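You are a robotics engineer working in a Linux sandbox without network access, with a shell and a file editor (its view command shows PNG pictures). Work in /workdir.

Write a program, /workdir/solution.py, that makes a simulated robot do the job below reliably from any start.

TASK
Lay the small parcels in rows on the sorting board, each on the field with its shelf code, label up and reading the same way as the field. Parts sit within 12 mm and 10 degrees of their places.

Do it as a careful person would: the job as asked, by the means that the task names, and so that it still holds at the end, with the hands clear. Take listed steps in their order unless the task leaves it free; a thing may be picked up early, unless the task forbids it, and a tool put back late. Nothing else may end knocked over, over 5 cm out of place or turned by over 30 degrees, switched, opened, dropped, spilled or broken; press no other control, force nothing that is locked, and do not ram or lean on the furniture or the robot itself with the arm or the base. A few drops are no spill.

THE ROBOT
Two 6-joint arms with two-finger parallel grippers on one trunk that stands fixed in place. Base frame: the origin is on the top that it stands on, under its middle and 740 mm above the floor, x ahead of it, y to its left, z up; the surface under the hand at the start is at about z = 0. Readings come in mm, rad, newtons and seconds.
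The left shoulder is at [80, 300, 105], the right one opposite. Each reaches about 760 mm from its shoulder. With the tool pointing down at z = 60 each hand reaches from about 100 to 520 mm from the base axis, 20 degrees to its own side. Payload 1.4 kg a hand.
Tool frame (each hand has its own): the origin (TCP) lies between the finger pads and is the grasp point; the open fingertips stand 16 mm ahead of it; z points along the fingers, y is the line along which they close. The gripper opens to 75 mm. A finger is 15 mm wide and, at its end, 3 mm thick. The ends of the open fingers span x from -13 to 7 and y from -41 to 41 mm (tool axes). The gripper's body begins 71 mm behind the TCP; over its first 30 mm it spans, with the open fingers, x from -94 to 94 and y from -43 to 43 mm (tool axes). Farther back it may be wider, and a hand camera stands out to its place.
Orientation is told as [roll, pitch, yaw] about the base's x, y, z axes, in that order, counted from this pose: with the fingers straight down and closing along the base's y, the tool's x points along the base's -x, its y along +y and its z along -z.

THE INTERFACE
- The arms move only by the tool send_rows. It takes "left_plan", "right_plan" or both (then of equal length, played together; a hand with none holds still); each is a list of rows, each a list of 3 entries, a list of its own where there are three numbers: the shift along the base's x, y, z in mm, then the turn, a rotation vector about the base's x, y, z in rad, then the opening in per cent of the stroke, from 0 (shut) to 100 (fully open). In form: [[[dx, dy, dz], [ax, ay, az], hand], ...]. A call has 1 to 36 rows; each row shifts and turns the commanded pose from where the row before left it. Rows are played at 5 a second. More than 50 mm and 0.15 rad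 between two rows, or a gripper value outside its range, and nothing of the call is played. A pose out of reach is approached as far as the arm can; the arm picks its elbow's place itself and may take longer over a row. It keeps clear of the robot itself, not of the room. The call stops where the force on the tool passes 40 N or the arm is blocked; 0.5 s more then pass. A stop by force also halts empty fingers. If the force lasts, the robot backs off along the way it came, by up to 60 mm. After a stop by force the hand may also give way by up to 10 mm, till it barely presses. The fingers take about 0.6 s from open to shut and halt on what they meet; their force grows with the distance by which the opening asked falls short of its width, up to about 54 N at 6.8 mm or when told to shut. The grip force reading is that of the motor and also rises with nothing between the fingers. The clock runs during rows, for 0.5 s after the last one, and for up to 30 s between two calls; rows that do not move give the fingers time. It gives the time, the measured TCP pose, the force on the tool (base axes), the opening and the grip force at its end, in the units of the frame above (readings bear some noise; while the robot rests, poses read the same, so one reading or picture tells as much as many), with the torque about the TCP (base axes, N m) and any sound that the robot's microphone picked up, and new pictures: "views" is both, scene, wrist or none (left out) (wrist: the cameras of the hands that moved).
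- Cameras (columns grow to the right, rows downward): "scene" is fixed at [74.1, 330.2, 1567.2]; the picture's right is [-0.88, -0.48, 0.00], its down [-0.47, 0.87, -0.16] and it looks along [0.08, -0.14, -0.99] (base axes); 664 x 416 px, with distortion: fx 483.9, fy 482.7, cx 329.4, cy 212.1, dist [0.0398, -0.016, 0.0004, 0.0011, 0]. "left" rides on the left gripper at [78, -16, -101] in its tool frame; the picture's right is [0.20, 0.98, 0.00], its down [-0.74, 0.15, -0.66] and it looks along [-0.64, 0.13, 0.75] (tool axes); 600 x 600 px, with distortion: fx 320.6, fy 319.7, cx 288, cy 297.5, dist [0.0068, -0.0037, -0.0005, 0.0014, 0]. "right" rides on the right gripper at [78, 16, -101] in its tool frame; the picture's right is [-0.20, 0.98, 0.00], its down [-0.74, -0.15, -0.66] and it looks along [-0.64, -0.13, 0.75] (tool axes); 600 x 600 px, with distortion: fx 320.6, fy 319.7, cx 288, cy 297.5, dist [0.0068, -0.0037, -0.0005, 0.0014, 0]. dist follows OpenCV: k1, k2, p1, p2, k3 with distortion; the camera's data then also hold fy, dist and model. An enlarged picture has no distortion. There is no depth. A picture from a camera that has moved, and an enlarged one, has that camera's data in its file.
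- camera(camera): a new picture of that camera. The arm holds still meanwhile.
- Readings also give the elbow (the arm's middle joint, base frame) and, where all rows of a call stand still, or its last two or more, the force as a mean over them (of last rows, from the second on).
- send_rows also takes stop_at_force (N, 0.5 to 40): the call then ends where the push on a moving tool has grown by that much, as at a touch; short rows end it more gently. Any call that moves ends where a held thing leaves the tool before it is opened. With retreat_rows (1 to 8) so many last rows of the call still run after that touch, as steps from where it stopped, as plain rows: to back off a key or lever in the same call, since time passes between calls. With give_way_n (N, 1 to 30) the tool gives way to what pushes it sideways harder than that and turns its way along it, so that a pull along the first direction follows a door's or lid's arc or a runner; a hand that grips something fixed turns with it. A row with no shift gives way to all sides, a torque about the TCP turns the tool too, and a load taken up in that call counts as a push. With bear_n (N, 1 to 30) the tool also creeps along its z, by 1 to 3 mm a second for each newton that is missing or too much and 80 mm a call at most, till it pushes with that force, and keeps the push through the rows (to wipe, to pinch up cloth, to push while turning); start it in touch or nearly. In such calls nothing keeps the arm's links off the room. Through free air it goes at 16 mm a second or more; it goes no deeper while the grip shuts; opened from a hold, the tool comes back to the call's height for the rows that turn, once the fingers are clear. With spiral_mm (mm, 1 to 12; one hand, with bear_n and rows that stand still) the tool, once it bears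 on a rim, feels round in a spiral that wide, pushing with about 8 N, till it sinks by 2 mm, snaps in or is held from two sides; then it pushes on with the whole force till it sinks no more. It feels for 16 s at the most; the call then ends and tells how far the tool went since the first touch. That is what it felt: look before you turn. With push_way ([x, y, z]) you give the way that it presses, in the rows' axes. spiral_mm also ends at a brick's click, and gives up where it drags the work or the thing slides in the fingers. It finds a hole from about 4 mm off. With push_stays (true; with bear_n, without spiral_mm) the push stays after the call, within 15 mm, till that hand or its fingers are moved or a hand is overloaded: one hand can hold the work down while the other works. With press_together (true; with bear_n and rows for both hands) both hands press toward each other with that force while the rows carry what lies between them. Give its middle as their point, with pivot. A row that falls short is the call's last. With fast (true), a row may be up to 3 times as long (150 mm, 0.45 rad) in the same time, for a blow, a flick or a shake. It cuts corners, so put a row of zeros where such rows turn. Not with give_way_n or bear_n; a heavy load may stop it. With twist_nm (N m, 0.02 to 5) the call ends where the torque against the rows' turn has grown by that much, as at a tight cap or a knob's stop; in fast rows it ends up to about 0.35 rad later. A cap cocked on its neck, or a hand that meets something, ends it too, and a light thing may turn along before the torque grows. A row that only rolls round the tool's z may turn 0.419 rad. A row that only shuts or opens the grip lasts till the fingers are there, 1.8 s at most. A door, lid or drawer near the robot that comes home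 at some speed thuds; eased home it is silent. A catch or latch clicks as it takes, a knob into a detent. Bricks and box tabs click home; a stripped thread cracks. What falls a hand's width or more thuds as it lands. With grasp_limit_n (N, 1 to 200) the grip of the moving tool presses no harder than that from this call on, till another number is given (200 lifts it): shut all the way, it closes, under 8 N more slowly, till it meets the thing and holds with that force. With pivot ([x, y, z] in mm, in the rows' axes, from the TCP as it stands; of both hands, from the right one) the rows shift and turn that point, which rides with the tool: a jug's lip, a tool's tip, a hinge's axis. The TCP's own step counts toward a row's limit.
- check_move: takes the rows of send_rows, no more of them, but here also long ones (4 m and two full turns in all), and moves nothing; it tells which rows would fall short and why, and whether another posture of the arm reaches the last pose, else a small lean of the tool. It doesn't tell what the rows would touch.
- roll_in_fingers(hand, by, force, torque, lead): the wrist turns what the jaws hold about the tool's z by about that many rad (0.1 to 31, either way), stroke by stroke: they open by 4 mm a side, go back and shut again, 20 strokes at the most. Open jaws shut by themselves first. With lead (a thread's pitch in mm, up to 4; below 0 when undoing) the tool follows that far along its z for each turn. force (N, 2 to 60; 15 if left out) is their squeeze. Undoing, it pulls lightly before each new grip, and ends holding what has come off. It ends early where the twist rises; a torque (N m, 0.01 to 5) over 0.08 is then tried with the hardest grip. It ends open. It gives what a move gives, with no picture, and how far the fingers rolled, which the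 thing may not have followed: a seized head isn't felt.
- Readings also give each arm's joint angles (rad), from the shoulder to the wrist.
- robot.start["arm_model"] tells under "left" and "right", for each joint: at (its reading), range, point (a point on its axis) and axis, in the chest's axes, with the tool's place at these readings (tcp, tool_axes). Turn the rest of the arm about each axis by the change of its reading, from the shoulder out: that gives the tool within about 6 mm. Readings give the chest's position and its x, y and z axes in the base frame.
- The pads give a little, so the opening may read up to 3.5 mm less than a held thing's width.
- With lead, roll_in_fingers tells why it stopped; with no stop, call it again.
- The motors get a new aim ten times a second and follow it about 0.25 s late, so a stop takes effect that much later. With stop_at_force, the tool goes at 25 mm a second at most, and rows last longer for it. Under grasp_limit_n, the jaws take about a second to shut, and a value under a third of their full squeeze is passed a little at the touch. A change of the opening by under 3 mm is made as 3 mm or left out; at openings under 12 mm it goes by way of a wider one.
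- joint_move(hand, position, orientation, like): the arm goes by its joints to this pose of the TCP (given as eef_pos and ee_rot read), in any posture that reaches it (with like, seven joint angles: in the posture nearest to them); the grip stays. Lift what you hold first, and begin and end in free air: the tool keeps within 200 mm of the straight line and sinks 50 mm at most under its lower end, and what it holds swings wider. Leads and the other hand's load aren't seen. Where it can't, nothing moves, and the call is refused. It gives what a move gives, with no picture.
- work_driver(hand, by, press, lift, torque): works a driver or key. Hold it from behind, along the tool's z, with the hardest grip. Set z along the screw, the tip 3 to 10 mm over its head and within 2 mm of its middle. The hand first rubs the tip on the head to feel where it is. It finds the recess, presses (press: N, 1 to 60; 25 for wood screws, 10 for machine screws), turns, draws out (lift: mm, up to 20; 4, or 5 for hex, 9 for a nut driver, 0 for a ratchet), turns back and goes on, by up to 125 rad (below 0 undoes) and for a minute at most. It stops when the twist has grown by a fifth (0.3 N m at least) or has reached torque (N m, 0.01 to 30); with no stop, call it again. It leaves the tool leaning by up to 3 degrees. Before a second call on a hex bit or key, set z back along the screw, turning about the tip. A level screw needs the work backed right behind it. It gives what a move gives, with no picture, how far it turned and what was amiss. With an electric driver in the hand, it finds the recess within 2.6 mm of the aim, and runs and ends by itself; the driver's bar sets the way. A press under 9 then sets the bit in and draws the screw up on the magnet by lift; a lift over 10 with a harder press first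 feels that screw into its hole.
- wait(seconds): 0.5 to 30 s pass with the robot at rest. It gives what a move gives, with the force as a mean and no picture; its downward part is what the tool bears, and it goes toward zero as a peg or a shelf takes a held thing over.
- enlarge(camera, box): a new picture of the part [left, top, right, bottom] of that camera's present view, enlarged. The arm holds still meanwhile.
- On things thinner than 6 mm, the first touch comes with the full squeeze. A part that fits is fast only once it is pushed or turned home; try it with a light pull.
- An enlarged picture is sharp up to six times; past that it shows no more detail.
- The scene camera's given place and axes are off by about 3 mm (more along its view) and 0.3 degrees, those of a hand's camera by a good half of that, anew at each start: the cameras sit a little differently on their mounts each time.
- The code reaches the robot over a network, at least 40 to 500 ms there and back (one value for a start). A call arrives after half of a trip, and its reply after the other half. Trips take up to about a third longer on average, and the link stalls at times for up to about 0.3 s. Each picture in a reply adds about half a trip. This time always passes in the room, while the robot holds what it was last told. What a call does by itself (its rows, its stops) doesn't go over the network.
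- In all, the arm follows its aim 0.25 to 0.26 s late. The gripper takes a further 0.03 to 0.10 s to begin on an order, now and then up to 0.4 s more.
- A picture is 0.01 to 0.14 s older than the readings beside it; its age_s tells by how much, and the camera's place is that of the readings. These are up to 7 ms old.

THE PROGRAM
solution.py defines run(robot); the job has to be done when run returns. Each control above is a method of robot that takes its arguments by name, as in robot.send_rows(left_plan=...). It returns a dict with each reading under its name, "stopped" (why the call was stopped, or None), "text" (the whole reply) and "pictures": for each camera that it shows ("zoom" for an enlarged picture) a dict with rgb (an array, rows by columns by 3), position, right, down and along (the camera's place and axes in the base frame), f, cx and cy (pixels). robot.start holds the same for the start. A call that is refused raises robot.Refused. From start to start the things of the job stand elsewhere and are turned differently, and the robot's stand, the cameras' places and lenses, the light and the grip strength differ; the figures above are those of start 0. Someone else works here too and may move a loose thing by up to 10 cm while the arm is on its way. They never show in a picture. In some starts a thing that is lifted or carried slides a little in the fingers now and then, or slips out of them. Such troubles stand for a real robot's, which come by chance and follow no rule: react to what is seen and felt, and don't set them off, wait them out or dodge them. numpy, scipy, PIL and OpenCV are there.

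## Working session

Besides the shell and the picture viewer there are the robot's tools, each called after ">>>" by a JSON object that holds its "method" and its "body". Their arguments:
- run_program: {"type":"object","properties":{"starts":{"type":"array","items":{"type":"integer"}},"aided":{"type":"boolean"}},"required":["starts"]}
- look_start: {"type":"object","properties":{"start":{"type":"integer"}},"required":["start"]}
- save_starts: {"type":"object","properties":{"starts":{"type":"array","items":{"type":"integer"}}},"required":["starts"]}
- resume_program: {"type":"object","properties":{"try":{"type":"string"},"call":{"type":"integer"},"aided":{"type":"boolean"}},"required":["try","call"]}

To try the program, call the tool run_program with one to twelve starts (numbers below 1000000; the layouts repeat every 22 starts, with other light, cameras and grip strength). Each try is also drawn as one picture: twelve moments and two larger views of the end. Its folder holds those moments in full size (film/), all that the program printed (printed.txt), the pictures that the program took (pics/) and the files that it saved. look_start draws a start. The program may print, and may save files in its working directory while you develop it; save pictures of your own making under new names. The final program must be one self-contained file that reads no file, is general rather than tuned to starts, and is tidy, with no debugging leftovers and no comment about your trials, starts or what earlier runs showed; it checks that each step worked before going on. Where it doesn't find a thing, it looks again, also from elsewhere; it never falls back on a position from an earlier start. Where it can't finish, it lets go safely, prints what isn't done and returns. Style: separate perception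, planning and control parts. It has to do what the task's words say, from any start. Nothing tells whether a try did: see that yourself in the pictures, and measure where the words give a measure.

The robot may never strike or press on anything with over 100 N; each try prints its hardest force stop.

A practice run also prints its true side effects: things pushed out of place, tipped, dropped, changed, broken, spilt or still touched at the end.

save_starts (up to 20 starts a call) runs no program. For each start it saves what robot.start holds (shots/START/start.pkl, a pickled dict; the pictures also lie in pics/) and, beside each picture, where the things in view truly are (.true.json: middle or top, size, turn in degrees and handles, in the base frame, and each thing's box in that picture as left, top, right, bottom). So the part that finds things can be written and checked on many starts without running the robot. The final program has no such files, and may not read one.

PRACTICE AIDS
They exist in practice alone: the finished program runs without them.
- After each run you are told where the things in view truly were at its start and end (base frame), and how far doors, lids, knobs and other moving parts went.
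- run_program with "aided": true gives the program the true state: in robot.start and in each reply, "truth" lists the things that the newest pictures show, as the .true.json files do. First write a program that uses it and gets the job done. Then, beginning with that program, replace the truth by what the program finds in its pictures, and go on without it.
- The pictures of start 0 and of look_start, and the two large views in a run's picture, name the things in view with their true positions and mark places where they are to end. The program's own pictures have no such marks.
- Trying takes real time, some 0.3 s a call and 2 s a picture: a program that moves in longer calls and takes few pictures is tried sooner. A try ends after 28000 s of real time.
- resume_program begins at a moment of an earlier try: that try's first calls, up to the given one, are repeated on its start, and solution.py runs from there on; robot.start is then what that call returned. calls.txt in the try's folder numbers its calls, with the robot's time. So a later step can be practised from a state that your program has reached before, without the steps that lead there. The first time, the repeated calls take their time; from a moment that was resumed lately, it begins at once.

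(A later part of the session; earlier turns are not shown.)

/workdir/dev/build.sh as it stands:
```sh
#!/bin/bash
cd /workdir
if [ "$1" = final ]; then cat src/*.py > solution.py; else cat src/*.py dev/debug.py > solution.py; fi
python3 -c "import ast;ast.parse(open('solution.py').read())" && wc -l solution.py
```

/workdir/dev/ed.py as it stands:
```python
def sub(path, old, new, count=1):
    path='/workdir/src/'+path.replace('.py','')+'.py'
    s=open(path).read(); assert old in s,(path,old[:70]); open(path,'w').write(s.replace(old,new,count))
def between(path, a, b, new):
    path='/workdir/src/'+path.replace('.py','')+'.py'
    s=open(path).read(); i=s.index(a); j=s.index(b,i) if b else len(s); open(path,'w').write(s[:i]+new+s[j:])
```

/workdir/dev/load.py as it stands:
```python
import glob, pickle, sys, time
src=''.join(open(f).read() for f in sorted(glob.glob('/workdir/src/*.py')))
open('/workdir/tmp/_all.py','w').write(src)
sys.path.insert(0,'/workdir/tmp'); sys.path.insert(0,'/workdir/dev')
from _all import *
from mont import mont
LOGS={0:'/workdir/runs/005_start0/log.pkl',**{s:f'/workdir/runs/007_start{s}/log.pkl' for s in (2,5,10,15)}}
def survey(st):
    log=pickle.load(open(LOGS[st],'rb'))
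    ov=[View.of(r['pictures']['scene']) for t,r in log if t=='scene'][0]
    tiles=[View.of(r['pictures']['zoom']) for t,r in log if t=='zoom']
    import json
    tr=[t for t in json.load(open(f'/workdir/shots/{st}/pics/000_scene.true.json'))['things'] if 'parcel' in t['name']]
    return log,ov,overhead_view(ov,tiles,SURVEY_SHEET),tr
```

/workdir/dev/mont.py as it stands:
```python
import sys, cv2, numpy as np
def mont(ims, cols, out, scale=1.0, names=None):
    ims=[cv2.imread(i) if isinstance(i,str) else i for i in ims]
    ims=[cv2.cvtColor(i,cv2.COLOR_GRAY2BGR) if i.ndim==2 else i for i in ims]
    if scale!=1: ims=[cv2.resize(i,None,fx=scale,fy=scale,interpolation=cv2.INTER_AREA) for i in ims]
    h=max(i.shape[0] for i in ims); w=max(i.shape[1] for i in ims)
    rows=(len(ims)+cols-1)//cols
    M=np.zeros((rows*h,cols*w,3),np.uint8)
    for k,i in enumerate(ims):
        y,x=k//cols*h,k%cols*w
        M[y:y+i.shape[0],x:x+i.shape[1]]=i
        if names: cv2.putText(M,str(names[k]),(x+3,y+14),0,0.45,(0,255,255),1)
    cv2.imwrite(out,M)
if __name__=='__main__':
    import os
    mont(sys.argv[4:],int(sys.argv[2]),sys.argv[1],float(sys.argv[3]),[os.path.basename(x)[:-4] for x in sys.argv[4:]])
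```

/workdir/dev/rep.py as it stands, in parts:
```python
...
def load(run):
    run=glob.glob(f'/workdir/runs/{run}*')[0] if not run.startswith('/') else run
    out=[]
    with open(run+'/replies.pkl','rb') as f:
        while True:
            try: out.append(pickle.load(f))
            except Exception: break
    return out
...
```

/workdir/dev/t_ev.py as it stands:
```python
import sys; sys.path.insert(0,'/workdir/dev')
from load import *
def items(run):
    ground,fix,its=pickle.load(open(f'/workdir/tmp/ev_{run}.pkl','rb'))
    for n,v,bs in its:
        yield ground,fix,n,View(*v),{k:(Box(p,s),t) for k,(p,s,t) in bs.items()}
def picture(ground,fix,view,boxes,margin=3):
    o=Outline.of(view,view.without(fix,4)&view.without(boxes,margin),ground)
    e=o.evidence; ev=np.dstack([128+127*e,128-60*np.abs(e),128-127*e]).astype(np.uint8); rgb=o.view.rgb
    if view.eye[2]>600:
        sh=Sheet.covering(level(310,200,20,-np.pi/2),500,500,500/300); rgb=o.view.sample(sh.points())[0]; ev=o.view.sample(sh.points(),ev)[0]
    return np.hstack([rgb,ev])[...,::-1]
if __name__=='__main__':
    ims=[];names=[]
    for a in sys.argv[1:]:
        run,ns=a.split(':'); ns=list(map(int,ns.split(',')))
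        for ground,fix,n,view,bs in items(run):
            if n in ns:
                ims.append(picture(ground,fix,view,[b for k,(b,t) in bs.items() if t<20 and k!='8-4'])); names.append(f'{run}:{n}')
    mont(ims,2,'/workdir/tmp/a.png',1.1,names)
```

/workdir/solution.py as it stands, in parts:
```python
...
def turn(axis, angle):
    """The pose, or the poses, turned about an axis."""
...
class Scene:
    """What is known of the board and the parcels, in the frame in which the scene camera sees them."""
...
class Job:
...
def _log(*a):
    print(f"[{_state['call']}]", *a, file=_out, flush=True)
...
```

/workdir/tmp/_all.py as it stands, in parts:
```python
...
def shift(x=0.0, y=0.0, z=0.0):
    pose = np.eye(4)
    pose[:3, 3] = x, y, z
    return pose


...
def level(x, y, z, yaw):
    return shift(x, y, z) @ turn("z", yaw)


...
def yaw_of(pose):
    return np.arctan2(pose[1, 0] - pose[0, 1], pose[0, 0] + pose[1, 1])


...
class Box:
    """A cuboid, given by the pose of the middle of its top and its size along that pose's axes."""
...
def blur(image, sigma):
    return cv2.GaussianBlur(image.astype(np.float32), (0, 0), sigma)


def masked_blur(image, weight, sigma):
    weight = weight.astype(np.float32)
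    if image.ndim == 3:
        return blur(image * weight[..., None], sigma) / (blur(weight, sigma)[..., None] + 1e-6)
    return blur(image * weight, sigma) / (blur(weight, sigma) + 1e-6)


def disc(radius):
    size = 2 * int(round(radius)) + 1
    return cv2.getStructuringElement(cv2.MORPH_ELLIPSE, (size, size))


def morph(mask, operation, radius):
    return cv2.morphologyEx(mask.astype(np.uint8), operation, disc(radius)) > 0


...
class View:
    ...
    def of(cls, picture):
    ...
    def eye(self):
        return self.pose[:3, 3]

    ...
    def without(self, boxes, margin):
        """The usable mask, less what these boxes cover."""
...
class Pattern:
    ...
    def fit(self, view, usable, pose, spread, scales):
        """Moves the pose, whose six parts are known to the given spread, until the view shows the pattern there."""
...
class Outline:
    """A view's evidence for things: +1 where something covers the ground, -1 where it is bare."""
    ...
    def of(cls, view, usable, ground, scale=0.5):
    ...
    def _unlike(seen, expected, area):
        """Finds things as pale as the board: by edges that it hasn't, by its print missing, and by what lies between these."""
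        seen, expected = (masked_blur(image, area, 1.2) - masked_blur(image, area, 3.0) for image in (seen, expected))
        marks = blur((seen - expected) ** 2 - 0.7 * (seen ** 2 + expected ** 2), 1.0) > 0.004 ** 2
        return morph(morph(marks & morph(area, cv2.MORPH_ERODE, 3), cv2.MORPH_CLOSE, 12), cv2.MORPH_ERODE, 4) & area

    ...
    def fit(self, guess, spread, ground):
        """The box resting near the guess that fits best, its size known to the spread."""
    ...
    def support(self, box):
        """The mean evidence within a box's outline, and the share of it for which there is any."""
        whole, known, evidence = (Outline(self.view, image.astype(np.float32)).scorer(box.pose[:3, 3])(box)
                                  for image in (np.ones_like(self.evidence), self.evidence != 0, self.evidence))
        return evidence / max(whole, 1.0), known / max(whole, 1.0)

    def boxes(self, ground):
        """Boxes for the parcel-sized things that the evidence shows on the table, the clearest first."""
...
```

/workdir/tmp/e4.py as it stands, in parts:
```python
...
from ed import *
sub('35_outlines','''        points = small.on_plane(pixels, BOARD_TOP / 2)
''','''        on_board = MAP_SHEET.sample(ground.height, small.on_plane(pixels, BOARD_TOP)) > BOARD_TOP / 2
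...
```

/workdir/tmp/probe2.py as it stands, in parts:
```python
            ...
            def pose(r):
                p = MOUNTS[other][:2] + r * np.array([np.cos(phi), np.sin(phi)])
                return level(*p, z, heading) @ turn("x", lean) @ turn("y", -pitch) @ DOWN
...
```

```bash
cd /workdir; cat > tmp/tune_un.py <<'E'
import sys; sys.path.insert(0,'/workdir/dev')
from load import *
D=pickle.load(open('/workdir/tmp/un.pkl','rb'))
def A(seen,expected,area,g=0.03,k=2,r=2,h=0.05,hk=3,close=12,er=2):
    area=morph(area,cv2.MORPH_ERODE,2)
    seen,expected=(cv2.morphologyEx(i,cv2.MORPH_GRADIENT,disc(1)) for i in (seen,expected))
    grain=g+2*np.median(seen[area]) if area.any() else 0
    marks=(seen>grain+k*cv2.dilate(expected,disc(r)))|(expected>h+hk*cv2.dilate(seen,disc(2)))
    return morph(morph(marks&area,cv2.MORPH_CLOSE,close),cv2.MORPH_ERODE,er)&area
def B(seen,expected,area,s1=1.2,s2=3,k=0.7,w=1.0,f=0.004,close=12,er=4):
    seen,expected=(masked_blur(i,area,s1)-masked_blur(i,area,s2) for i in (seen,expected))
    marks=blur((seen-expected)**2-k*(seen**2+expected**2),w)>f**2
    return morph(morph(marks&morph(area,cv2.MORPH_ERODE,3),cv2.MORPH_CLOSE,close),cv2.MORPH_ERODE,er)&area
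def C(seen,expected,area,s=1.0,k=0.6,w=1.0,f=0.01,close=12,er=3):
    a,b=(np.array(np.gradient(masked_blur(i,area,s))) for i in (seen,expected))
    marks=blur(((a-b)**2-k*(a*a+b*b)).sum(0),w)>f**2
    return morph(morph(marks&morph(area,cv2.MORPH_ERODE,3),cv2.MORPH_CLOSE,close),cv2.MORPH_ERODE,er)&area
def ev(fn,**kw):
    fp=[];cov=[];key=[]
    for run,n,oh,s,e,a,near,inside,base,rgb in D:
        m=fn(s,e,a,**kw)
        fp.append(((m&~near&(base<0)).sum(),oh))
        if inside.sum()>1200:
            c=((m|(base>0.3))&inside).sum()/inside.sum(); cov.append(c)
            if run=='016_49' and n in (79,91,125): key.append(round(float(c),2))
    fp=np.array(fp)
    print(fn.__name__,kw,'fp hand mean %.0f p90 %.0f max %d'%(fp[fp[:,1]==0,0].mean(),np.percentile(fp[fp[:,1]==0,0],90),fp[fp[:,1]==0,0].max()),'oh mean %.0f max %d'%(fp[fp[:,1]==1,0].mean(),fp[fp[:,1]==1,0].max()),'cov %.2f p10 %.2f'%(np.mean(cov),np.percentile(cov,10)),key,flush=True)
if __name__=='__main__':
    ev(A);ev(A,k=1.5,r=1);ev(A,g=0.02,k=1.5);ev(A,close=18);ev(A,hk=2,close=16)
    ev(B);ev(B,f=0.007);ev(B,f=0.007,k=0.85);ev(B,f=0.006,k=0.8,w=2);ev(B,f=0.01,k=0.7,w=1.5)
    ev(C);ev(C,k=0.8);ev(C,k=0.8,f=0.007);ev(C,k=0.7,f=0.007,w=2);ev(C,k=0.7,f=0.007,s=1.5,w=1.5);ev(C,k=0.85,f=0.005,s=1.5,w=1.5)
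E
python3 tmp/tune_un.py
```

```text
A {} fp hand mean 90 p90 191 max 1948 oh mean 34 max 220 cov 0.92 p10 0.86 [0.45, 0.66, 0.78]
A {'k': 1.5, 'r': 1} fp hand mean 172 p90 555 max 1948 oh mean 45 max 453 cov 0.94 p10 0.89 [0.81, 0.74, 0.86]
A {'g': 0.02, 'k': 1.5} fp hand mean 142 p90 460 max 1948 oh mean 41 max 421 cov 0.93 p10 0.88 [0.68, 0.66, 0.81]
A {'close': 18} fp hand mean 125 p90 375 max 2073 oh mean 65 max 472 cov 0.94 p10 0.88 [0.86, 0.72, 0.79]
A {'hk': 2, 'close': 16} fp hand mean 293 p90 1323 max 4321 oh mean 61 max 474 cov 0.94 p10 0.89 [0.87, 0.73, 0.81]
B {} fp hand mean 390 p90 1178 max 3511 oh mean 254 max 1055 cov 0.96 p10 0.91 [0.92, 0.7, 0.86]
B {'f': 0.007} fp hand mean 76 p90 257 max 992 oh mean 104 max 549 cov 0.96 p10 0.91 [0.92, 0.69, 0.85]
B {'f': 0.007, 'k': 0.85} fp hand mean 41 p90 161 max 761 oh mean 86 max 521 cov 0.96 p10 0.90 [0.87, 0.66, 0.84]
B {'f': 0.006, 'k': 0.8, 'w': 2} fp hand mean 27 p90 56 max 687 oh mean 68 max 400 cov 0.95 p10 0.90 [0.87, 0.67, 0.82]
B {'f': 0.01, 'k': 0.7, 'w': 1.5} fp hand mean 20 p90 49 max 481 oh mean 78 max 444 cov 0.96 p10 0.90 [0.86, 0.67, 0.84]
C {} fp hand mean 209 p90 729 max 1503 oh mean 263 max 1458 cov 0.97 p10 0.93 [0.95, 0.75, 0.88]
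C {'k': 0.8} fp hand mean 103 p90 387 max 1090 oh mean 161 max 669 cov 0.96 p10 0.92 [0.9, 0.72, 0.83]
C {'k': 0.8, 'f': 0.007} fp hand mean 237 p90 784 max 1763 oh mean 282 max 1553 cov 0.97 p10 0.93 [0.95, 0.75, 0.84]
C {'k': 0.7, 'f': 0.007, 'w': 2} fp hand mean 161 p90 617 max 1435 oh mean 202 max 1115 cov 0.97 p10 0.91 [0.94, 0.71, 0.85]
C {'k': 0.7, 'f': 0.007, 's': 1.5, 'w': 1.5} fp hand mean 216 p90 729 max 1756 oh mean 276 max 1469 cov 0.97 p10 0.92 [0.96, 0.75, 0.84]
C {'k': 0.85, 'f': 0.005, 's': 1.5, 'w': 1.5} fp hand mean 228 p90 773 max 1612 oh mean 265 max 1431 cov 0.96 p10 0.91 [0.95, 0.74, 0.82]
```

```bash
cd /workdir; cat > tmp/e5.py <<'E'
import sys; sys.path.insert(0,'/workdir/dev')
from ed import *
sub('35_outlines','0.7 * (seen ** 2 + expected ** 2), 1.0) > 0.004 ** 2','0.75 * (seen ** 2 + expected ** 2), 1.7) > 0.008 ** 2')
E
python3 tmp/e5.py; python3 dev/t_ev.py 016_49:79,91,125,140,182 016_52:51 016_55:54 016_53:51; cat > tmp/t5.py <<'E'
import sys; sys.path.insert(0,'/workdir/dev')
from t_ev import *
for ground,fix,n,view,bs in items('016_49'):
    others=[b for k,(b,t) in bs.items() if t<20 and k!='8-4']
    if n==79:
        o=Outline.of(view,view.without(fix,4)&view.without(others,3),ground)
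        b=o.fit(Box(level(345.4,139.1,41.1,0),np.array([50.3,106.8,36.1])),(2,3,1.5),ground); print(n,b.pose[:3,3].round(1),np.degrees(yaw_of(b.pose)).round(),b.size.round(),o.support(b))
    if view.eye[2]>600:
        o=Outline.of(view,view.without(fix,4)&view.without([Box(b.pose@shift(z=10),b.size+(0,0,10)) for b in others],5),ground)
        print(n,[(b.pose[:3,3].round().tolist(),round(np.degrees(yaw_of(b.pose))),b.size.round().tolist()) for b in o.boxes(ground)])
E
python3 tmp/t5.py
```

```text
79 [343.3 129.8  40.7] 17.0 [ 52. 104.  36.] (0.613458152874933, 0.9992649905365217)
26 [([433.0, -57.0, 49.0], 106, [36.0, 99.0, 49.0])]
43 [([255.0, 492.0, 50.0], 75, [49.0, 109.0, 50.0]), ([433.0, -57.0, 48.0], 106, [36.0, 99.0, 48.0])]
55 [([433.0, -57.0, 49.0], 106, [36.0, 100.0, 49.0]), ([265.0, 493.0, 51.0], 67, [49.0, 92.0, 51.0])]
91 [([255.0, 491.0, 51.0], 76, [49.0, 109.0, 51.0]), ([329.0, 125.0, 55.0], 6, [46.0, 104.0, 50.0])]
103 [([329.0, 125.0, 54.0], 6, [47.0, 103.0, 49.0]), ([264.0, 491.0, 51.0], 71, [49.0, 91.0, 51.0])]
197 [([344.0, 257.0, 55.0], 2, [45.0, 103.0, 50.0])]
209 [([344.0, 257.0, 56.0], 2, [45.0, 103.0, 51.0])]
228 [([344.0, 257.0, 55.0], 2, [45.0, 103.0, 50.0])]
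```

View /workdir/tmp/a.png

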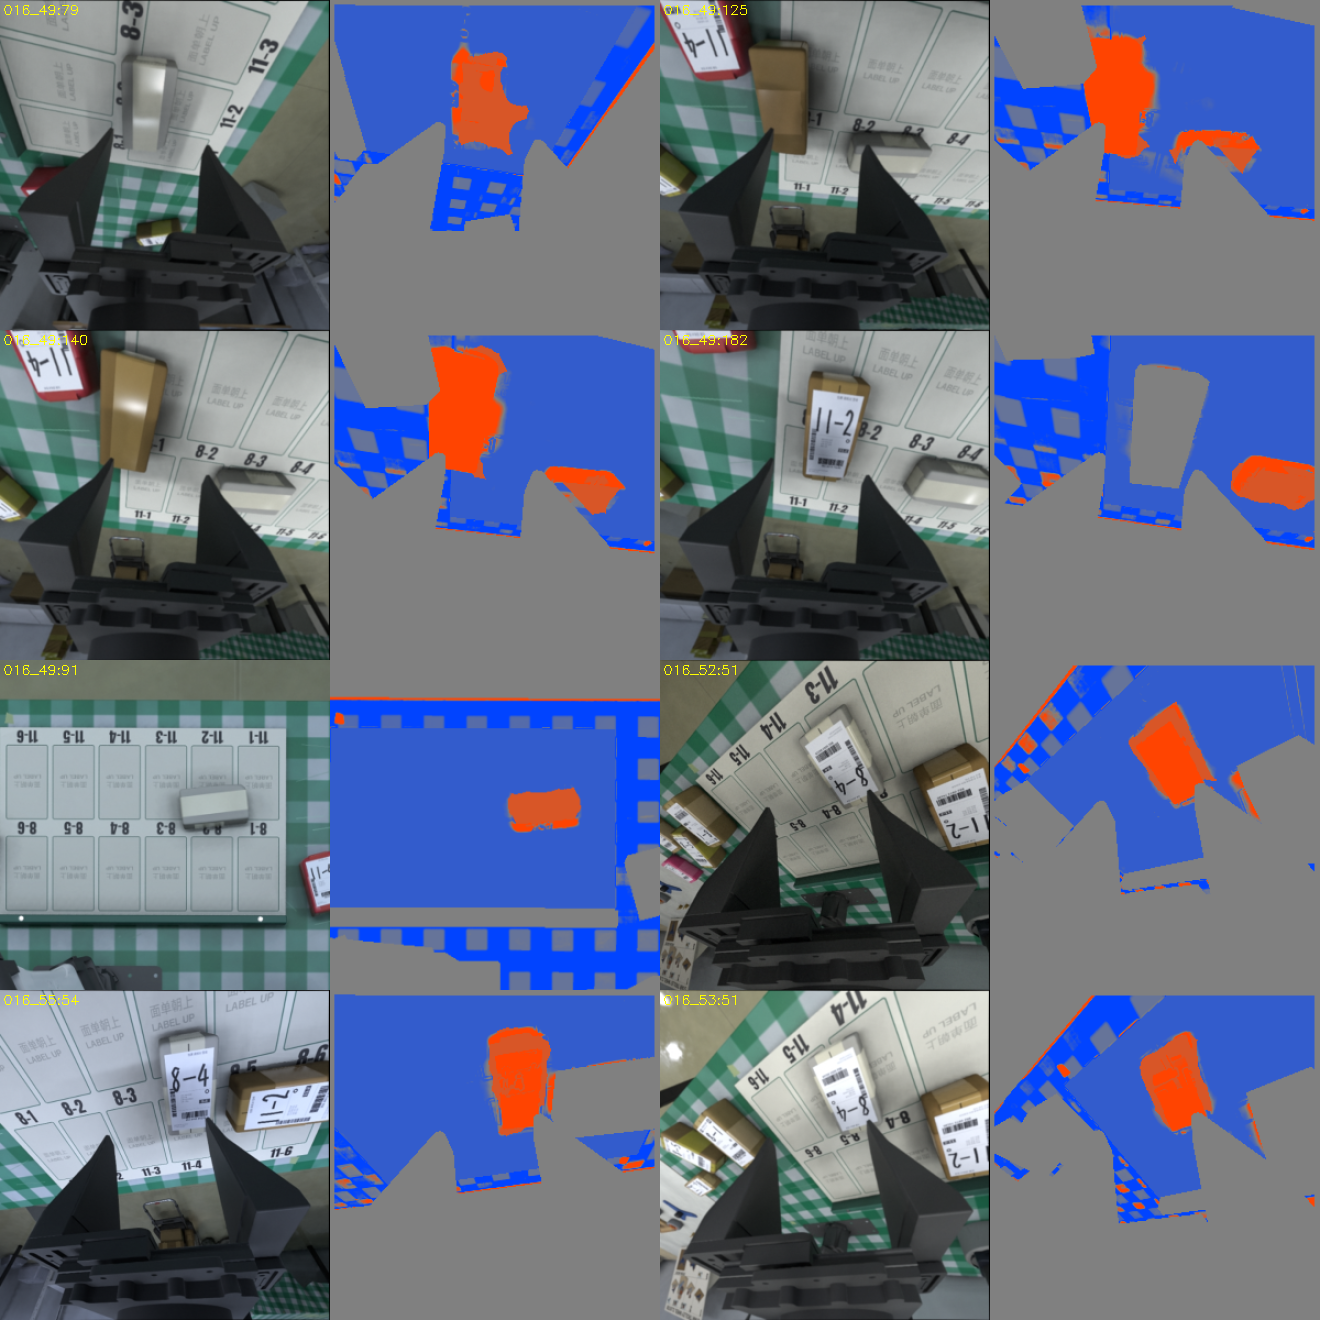

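```bash
cd /workdir; dev/build.sh; cat >> solution.py <<'E'
_ff = Scene.find_face
_flips = [2]
def _wrong(self, view, parcel):
    _ff(self, view, parcel)
    if _flips[0] > 0 and not parcel.printed:
        _flips[0] -= 1
        parcel.box.pose = parcel.box.pose @ turn("z", np.pi); _log("FLIPPED")
Scene.find_face = _wrong
_step = Job.step
def _short(self):
    if all(p.label is not None for p in self.scene.parcels) and self.scene.missing <= 0:
        return False
    return _step(self)
Job.step = _short
E
```

```text
2306 solution.py
```

>>> {"method": "run_program", "body": {"starts": [49,57,58,59,60,62], "aided": true}}

```text
start 49: the program ran to its end; ended at 413 s after 199 calls; force stops 0; side effects: none; picture: runs/017_start49/film.png
truly, at the start (base frame, mm): small parcel middle [408.0, 561.0, 25.0], turned 107.0 degrees; small parcel middle [198.0, -169.0, 21.0], turned 33.0 degrees; small parcel middle [339.0, 766.0, 27.0], turned -68.0 degrees; small parcel middle [428.0, -61.0, 27.0], turned -122.0 degrees; small parcel middle [189.0, 748.0, 23.0], turned 103.0 degrees; small parcel middle [202.0, -303.0, 20.0], turned -119.0 degrees; small parcel middle [72.0, 531.0, 17.0], turned -11.0 degrees; small parcel middle [250.0, 485.0, 27.0], turned -146.0 degrees; small parcel middle [416.0, -174.0, 19.0], turned -62.0 degrees; small parcel middle [218.0, -44.0, 24.0], turned -75.0 degrees; small parcel middle [445.0, 689.0, 16.0], turned 4.0 degrees; small parcel middle [381.0, -286.0, 22.0], turned 36.0 degrees
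truly, at the end (base frame, mm): small parcel middle [408.0, 561.0, 25.0], turned 107.0 degrees; small parcel middle [198.0, -169.0, 21.0], turned 33.0 degrees; small parcel middle [339.0, 766.0, 27.0], turned -68.0 degrees; small parcel middle [379.0, -33.0, 18.0], turned 99.0 degrees; small parcel middle [189.0, 748.0, 23.0], turned 103.0 degrees; small parcel middle [202.0, -303.0, 20.0], turned -119.0 degrees; small parcel middle [72.0, 531.0, 17.0], turned -11.0 degrees; small parcel middle [333.0, 99.0, 28.0], turned -5.0 degrees; small parcel middle [416.0, -174.0, 19.0], turned -62.0 degrees; small parcel middle [218.0, -44.0, 24.0], turned -75.0 degrees; small parcel middle [445.0, 689.0, 16.0], turned 4.0 degrees; small parcel middle [381.0, -286.0, 22.0], turned 36.0 degrees
Looking again: the fingers didn't close on the parcel.
Looking again: a parcel isn't where it was expected.
Not done: 11-1, 11-2, 11-3, 11-4, 11-5, 11-6, 8-1, 8-2, 8-3, 8-4, 8-5, 8-6.

start 57: the program ran to its end; ended at 231 s after 121 calls; force stops 0; side effects: none; picture: runs/017_start57/film.png
truly, at the start (base frame, mm): small parcel middle [422.0, 106.0, 25.0], turned 84.0 degrees; small parcel middle [265.0, -630.0, 21.0], turned 100.0 degrees; small parcel middle [211.0, 311.0, 27.0], turned 170.0 degrees; small parcel middle [275.0, -440.0, 27.0], turned -135.0 degrees; small parcel middle [330.0, 358.0, 23.0], turned -69.0 degrees; small parcel middle [428.0, -519.0, 20.0], turned 100.0 degrees; small parcel middle [141.0, 133.0, 17.0], turned 140.0 degrees; small parcel middle [265.0, 100.0, 27.0], turned 66.0 degrees; small parcel middle [396.0, -599.0, 19.0], turned 93.0 degrees; small parcel middle [94.0, -471.0, 24.0], turned 115.0 degrees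; small parcel middle [393.0, 229.0, 16.0], turned -53.0 degrees; small parcel middle [386.0, -707.0, 22.0], turned 137.0 degrees; star plate middle [275.0, 695.0, 11.0], turned 90.0 degrees
truly, at the end (base frame, mm): small parcel middle [422.0, 106.0, 25.0], turned 84.0 degrees; small parcel middle [265.0, -630.0, 21.0], turned 100.0 degrees; small parcel middle [211.0, 311.0, 27.0], turned 170.0 degrees; small parcel middle [336.0, -177.0, 23.0], turned -88.0 degrees; small parcel middle [330.0, 358.0, 23.0], turned -69.0 degrees; small parcel middle [428.0, -519.0, 20.0], turned 100.0 degrees; small parcel middle [141.0, 133.0, 17.0], turned 140.0 degrees; small parcel middle [327.0, -30.0, 28.0], turned -3.0 degrees; small parcel middle [396.0, -599.0, 19.0], turned 93.0 degrees; small parcel middle [94.0, -471.0, 24.0], turned 115.0 degrees; small parcel middle [393.0, 229.0, 16.0], turned -53.0 degrees; small parcel middle [386.0, -707.0, 22.0], turned 137.0 degrees; star plate middle [275.0, 695.0, 11.0], turned 90.0 degrees; trolley wheel middle [215.0, 835.0, 14.0], turned 90.0 degrees
Not done: 11-1, 11-2, 11-3, 11-4, 11-5, 11-6, 8-1, 8-2, 8-3, 8-4, 8-5, 8-6.

start 58: the program ran to its end; ended at 260 s after 118 calls; force stops 0; side effects: none; picture: runs/017_start58/film.png
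truly, at the start (base frame, mm): small parcel middle [381.0, 397.0, 25.0], turned 96.0 degrees; small parcel middle [200.0, -278.0, 21.0], turned -119.0 degrees; small parcel middle [66.0, 618.0, 27.0], turned -80.0 degrees; small parcel middle [278.0, -114.0, 27.0], turned -40.0 degrees; small parcel middle [393.0, 511.0, 23.0], turned -110.0 degrees; small parcel middle [414.0, -177.0, 20.0], turned -35.0 degrees; small parcel middle [151.0, 476.0, 17.0], turned -123.0 degrees; small parcel middle [227.0, 381.0, 27.0], turned 0.0 degrees; small parcel middle [373.0, -387.0, 19.0], turned -95.0 degrees; small parcel middle [231.0, -186.0, 24.0], turned -91.0 degrees; small parcel middle [384.0, 615.0, 16.0], turned -116.0 degrees; small parcel middle [248.0, -417.0, 22.0], turned -85.0 degrees
truly, at the end (base frame, mm): small parcel middle [381.0, 397.0, 25.0], turned 96.0 degrees; small parcel middle [200.0, -278.0, 21.0], turned -119.0 degrees; small parcel middle [66.0, 618.0, 27.0], turned -80.0 degrees; small parcel middle [280.0, 9.0, 23.0], turned 95.0 degrees; small parcel middle [393.0, 511.0, 23.0], turned -110.0 degrees; small parcel middle [414.0, -177.0, 20.0], turned -35.0 degrees; small parcel middle [151.0, 476.0, 17.0], turned -123.0 degrees; small parcel middle [309.0, 113.0, 28.0], turned -83.0 degrees; small parcel middle [373.0, -387.0, 19.0], turned -95.0 degrees; small parcel middle [231.0, -186.0, 24.0], turned -91.0 degrees; small parcel middle [384.0, 615.0, 16.0], turned -116.0 degrees; small parcel middle [248.0, -417.0, 22.0], turned -85.0 degrees
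Not done: 11-1, 11-2, 11-3, 11-4, 11-5, 11-6, 8-1, 8-2, 8-3, 8-4, 8-5, 8-6.

start 59: the program ran to its end; ended at 266 s after 122 calls; force stops 0; side effects: none; picture: runs/017_start59/film.png
truly, at the start (base frame, mm): small parcel middle [415.0, 309.0, 25.0], turned 97.0 degrees; small parcel middle [426.0, -508.0, 21.0], turned -7.0 degrees; small parcel middle [205.0, 532.0, 27.0], turned -34.0 degrees; small parcel middle [379.0, -228.0, 27.0], turned -83.0 degrees; small parcel middle [375.0, 393.0, 23.0], turned -103.0 degrees; small parcel middle [247.0, -333.0, 20.0], turned -103.0 degrees; small parcel middle [208.0, 371.0, 17.0], turned 68.0 degrees; small parcel middle [306.0, -452.0, 19.0], turned 123.0 degrees; small parcel middle [441.0, -324.0, 24.0], turned 0.0 degrees; small parcel middle [365.0, 533.0, 16.0], turned -92.0 degrees; small parcel middle [197.0, -488.0, 22.0], turned -180.0 degrees
truly, at the end (base frame, mm): small parcel middle [415.0, 309.0, 25.0], turned 97.0 degrees; small parcel middle [426.0, -508.0, 21.0], turned -7.0 degrees; small parcel middle [205.0, 532.0, 27.0], turned -34.0 degrees; small parcel middle [336.0, 138.0, 23.0], turned -177.0 degrees; small parcel middle [375.0, 393.0, 23.0], turned -103.0 degrees; small parcel middle [247.0, -333.0, 20.0], turned -103.0 degrees; small parcel middle [208.0, 371.0, 17.0], turned 68.0 degrees; small parcel middle [339.0, 1.0, 28.0], turned -4.0 degrees; small parcel middle [306.0, -452.0, 19.0], turned 123.0 degrees; small parcel middle [441.0, -324.0, 24.0], turned 0.0 degrees; small parcel middle [365.0, 533.0, 16.0], turned -92.0 degrees; small parcel middle [197.0, -488.0, 22.0], turned -180.0 degrees
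Not done: 11-1, 11-2, 11-3, 11-4, 11-5, 11-6, 8-1, 8-2, 8-3, 8-4, 8-5, 8-6.

start 60: the program ran to its end; ended at 566 s after 295 calls; force stops 0; side effects: none; picture: runs/017_start60/film.png
truly, at the start (base frame, mm): small parcel middle [414.0, 206.0, 25.0], turned 110.0 degrees; small parcel middle [232.0, -563.0, 21.0], turned 149.0 degrees; small parcel middle [240.0, 425.0, 27.0], turned 92.0 degrees; small parcel middle [341.0, -319.0, 27.0], turned -180.0 degrees; small parcel middle [405.0, 300.0, 23.0], turned 98.0 degrees; small parcel middle [394.0, -422.0, 20.0], turned -79.0 degrees; small parcel middle [273.0, 333.0, 17.0], turned 108.0 degrees; small parcel middle [200.0, 204.0, 27.0], turned 97.0 degrees; small parcel middle [369.0, -535.0, 19.0], turned -154.0 degrees; small parcel middle [207.0, -356.0, 24.0], turned -88.0 degrees; small parcel middle [425.0, 435.0, 16.0], turned -48.0 degrees; small parcel middle [219.0, -442.0, 22.0], turned 74.0 degrees
truly, at the end (base frame, mm): small parcel middle [237.0, -248.0, 30.0], turned 90.0 degrees; small parcel middle [238.0, -176.0, 26.0], turned 90.0 degrees; small parcel middle [236.0, -107.0, 32.0], turned 90.0 degrees; small parcel middle [240.0, 304.0, 18.0], turned -87.0 degrees; small parcel middle [234.0, 37.0, 28.0], turned 90.0 degrees; small parcel middle [236.0, 107.0, 25.0], turned 91.0 degrees; small parcel middle [374.0, -249.0, 22.0], turned 90.0 degrees; small parcel middle [336.0, -2.0, 28.0], turned 4.0 degrees; small parcel middle [369.0, -535.0, 19.0], turned -154.0 degrees; small parcel middle [207.0, -356.0, 24.0], turned -88.0 degrees; small parcel middle [425.0, 435.0, 16.0], turned -48.0 degrees; small parcel middle [377.0, 110.0, 27.0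], turned 91.0 degrees; star plate middle [275.0, 795.0, 11.0], turned 90.0 degrees
Looking again: a parcel isn't where it was expected.
Looking again: a parcel isn't where it was expected.
Not done: 11-2, 11-3, 11-4, 11-5, 8-4.

start 62: the program ran to its end; ended at 741 s after 362 calls; force stops 0; side effects: none; picture: runs/017_start62/film.png
truly, at the start (base frame, mm): small parcel middle [372.0, 134.0, 25.0], turned 95.0 degrees; small parcel middle [178.0, -559.0, 21.0], turned 106.0 degrees; small parcel middle [167.0, 334.0, 27.0], turned -78.0 degrees; small parcel middle [407.0, -413.0, 27.0], turned -180.0 degrees; small parcel middle [406.0, 241.0, 23.0], turned -128.0 degrees; small parcel middle [320.0, -535.0, 20.0], turned -34.0 degrees; small parcel middle [269.0, 292.0, 17.0], turned 160.0 degrees; small parcel middle [190.0, 149.0, 27.0], turned -42.0 degrees; small parcel middle [294.0, -408.0, 19.0], turned 2.0 degrees; small parcel middle [204.0, -427.0, 24.0], turned 20.0 degrees; small parcel middle [401.0, 367.0, 16.0], turned 128.0 degrees; small parcel middle [359.0, -654.0, 22.0], turned -114.0 degrees
truly, at the end (base frame, mm): small parcel middle [234.0, -299.0, 30.0], turned 90.0 degrees; small parcel middle [236.0, -227.0, 26.0], turned 90.0 degrees; small parcel middle [235.0, -157.0, 32.0], turned 90.0 degrees; small parcel middle [310.0, 183.0, 18.0], turned 97.0 degrees; small parcel middle [236.0, -14.0, 28.0], turned 90.0 degrees; small parcel middle [236.0, 59.0, 25.0], turned 90.0 degrees; small parcel middle [378.0, -299.0, 22.0], turned 90.0 degrees; small parcel middle [376.0, -227.0, 28.0], turned 90.0 degrees; small parcel middle [294.0, -408.0, 19.0], turned 2.0 degrees; small parcel middle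 [204.0, -427.0, 24.0], turned 20.0 degrees; small parcel middle [376.0, -13.0, 21.0], turned 90.0 degrees; small parcel middle [376.0, 60.0, 27.0], turned 91.0 degrees; star plate middle [275.0, 745.0, 11.0], turned 90.0 degrees; trolley wheel middle [215.0, 885.0, 14.0], turned 90.0 degrees
Looking again: a parcel isn't where it was expected.
Looking again: the fingers didn't close on the parcel.
Not done: 11-3, 11-4, 8-4.
```

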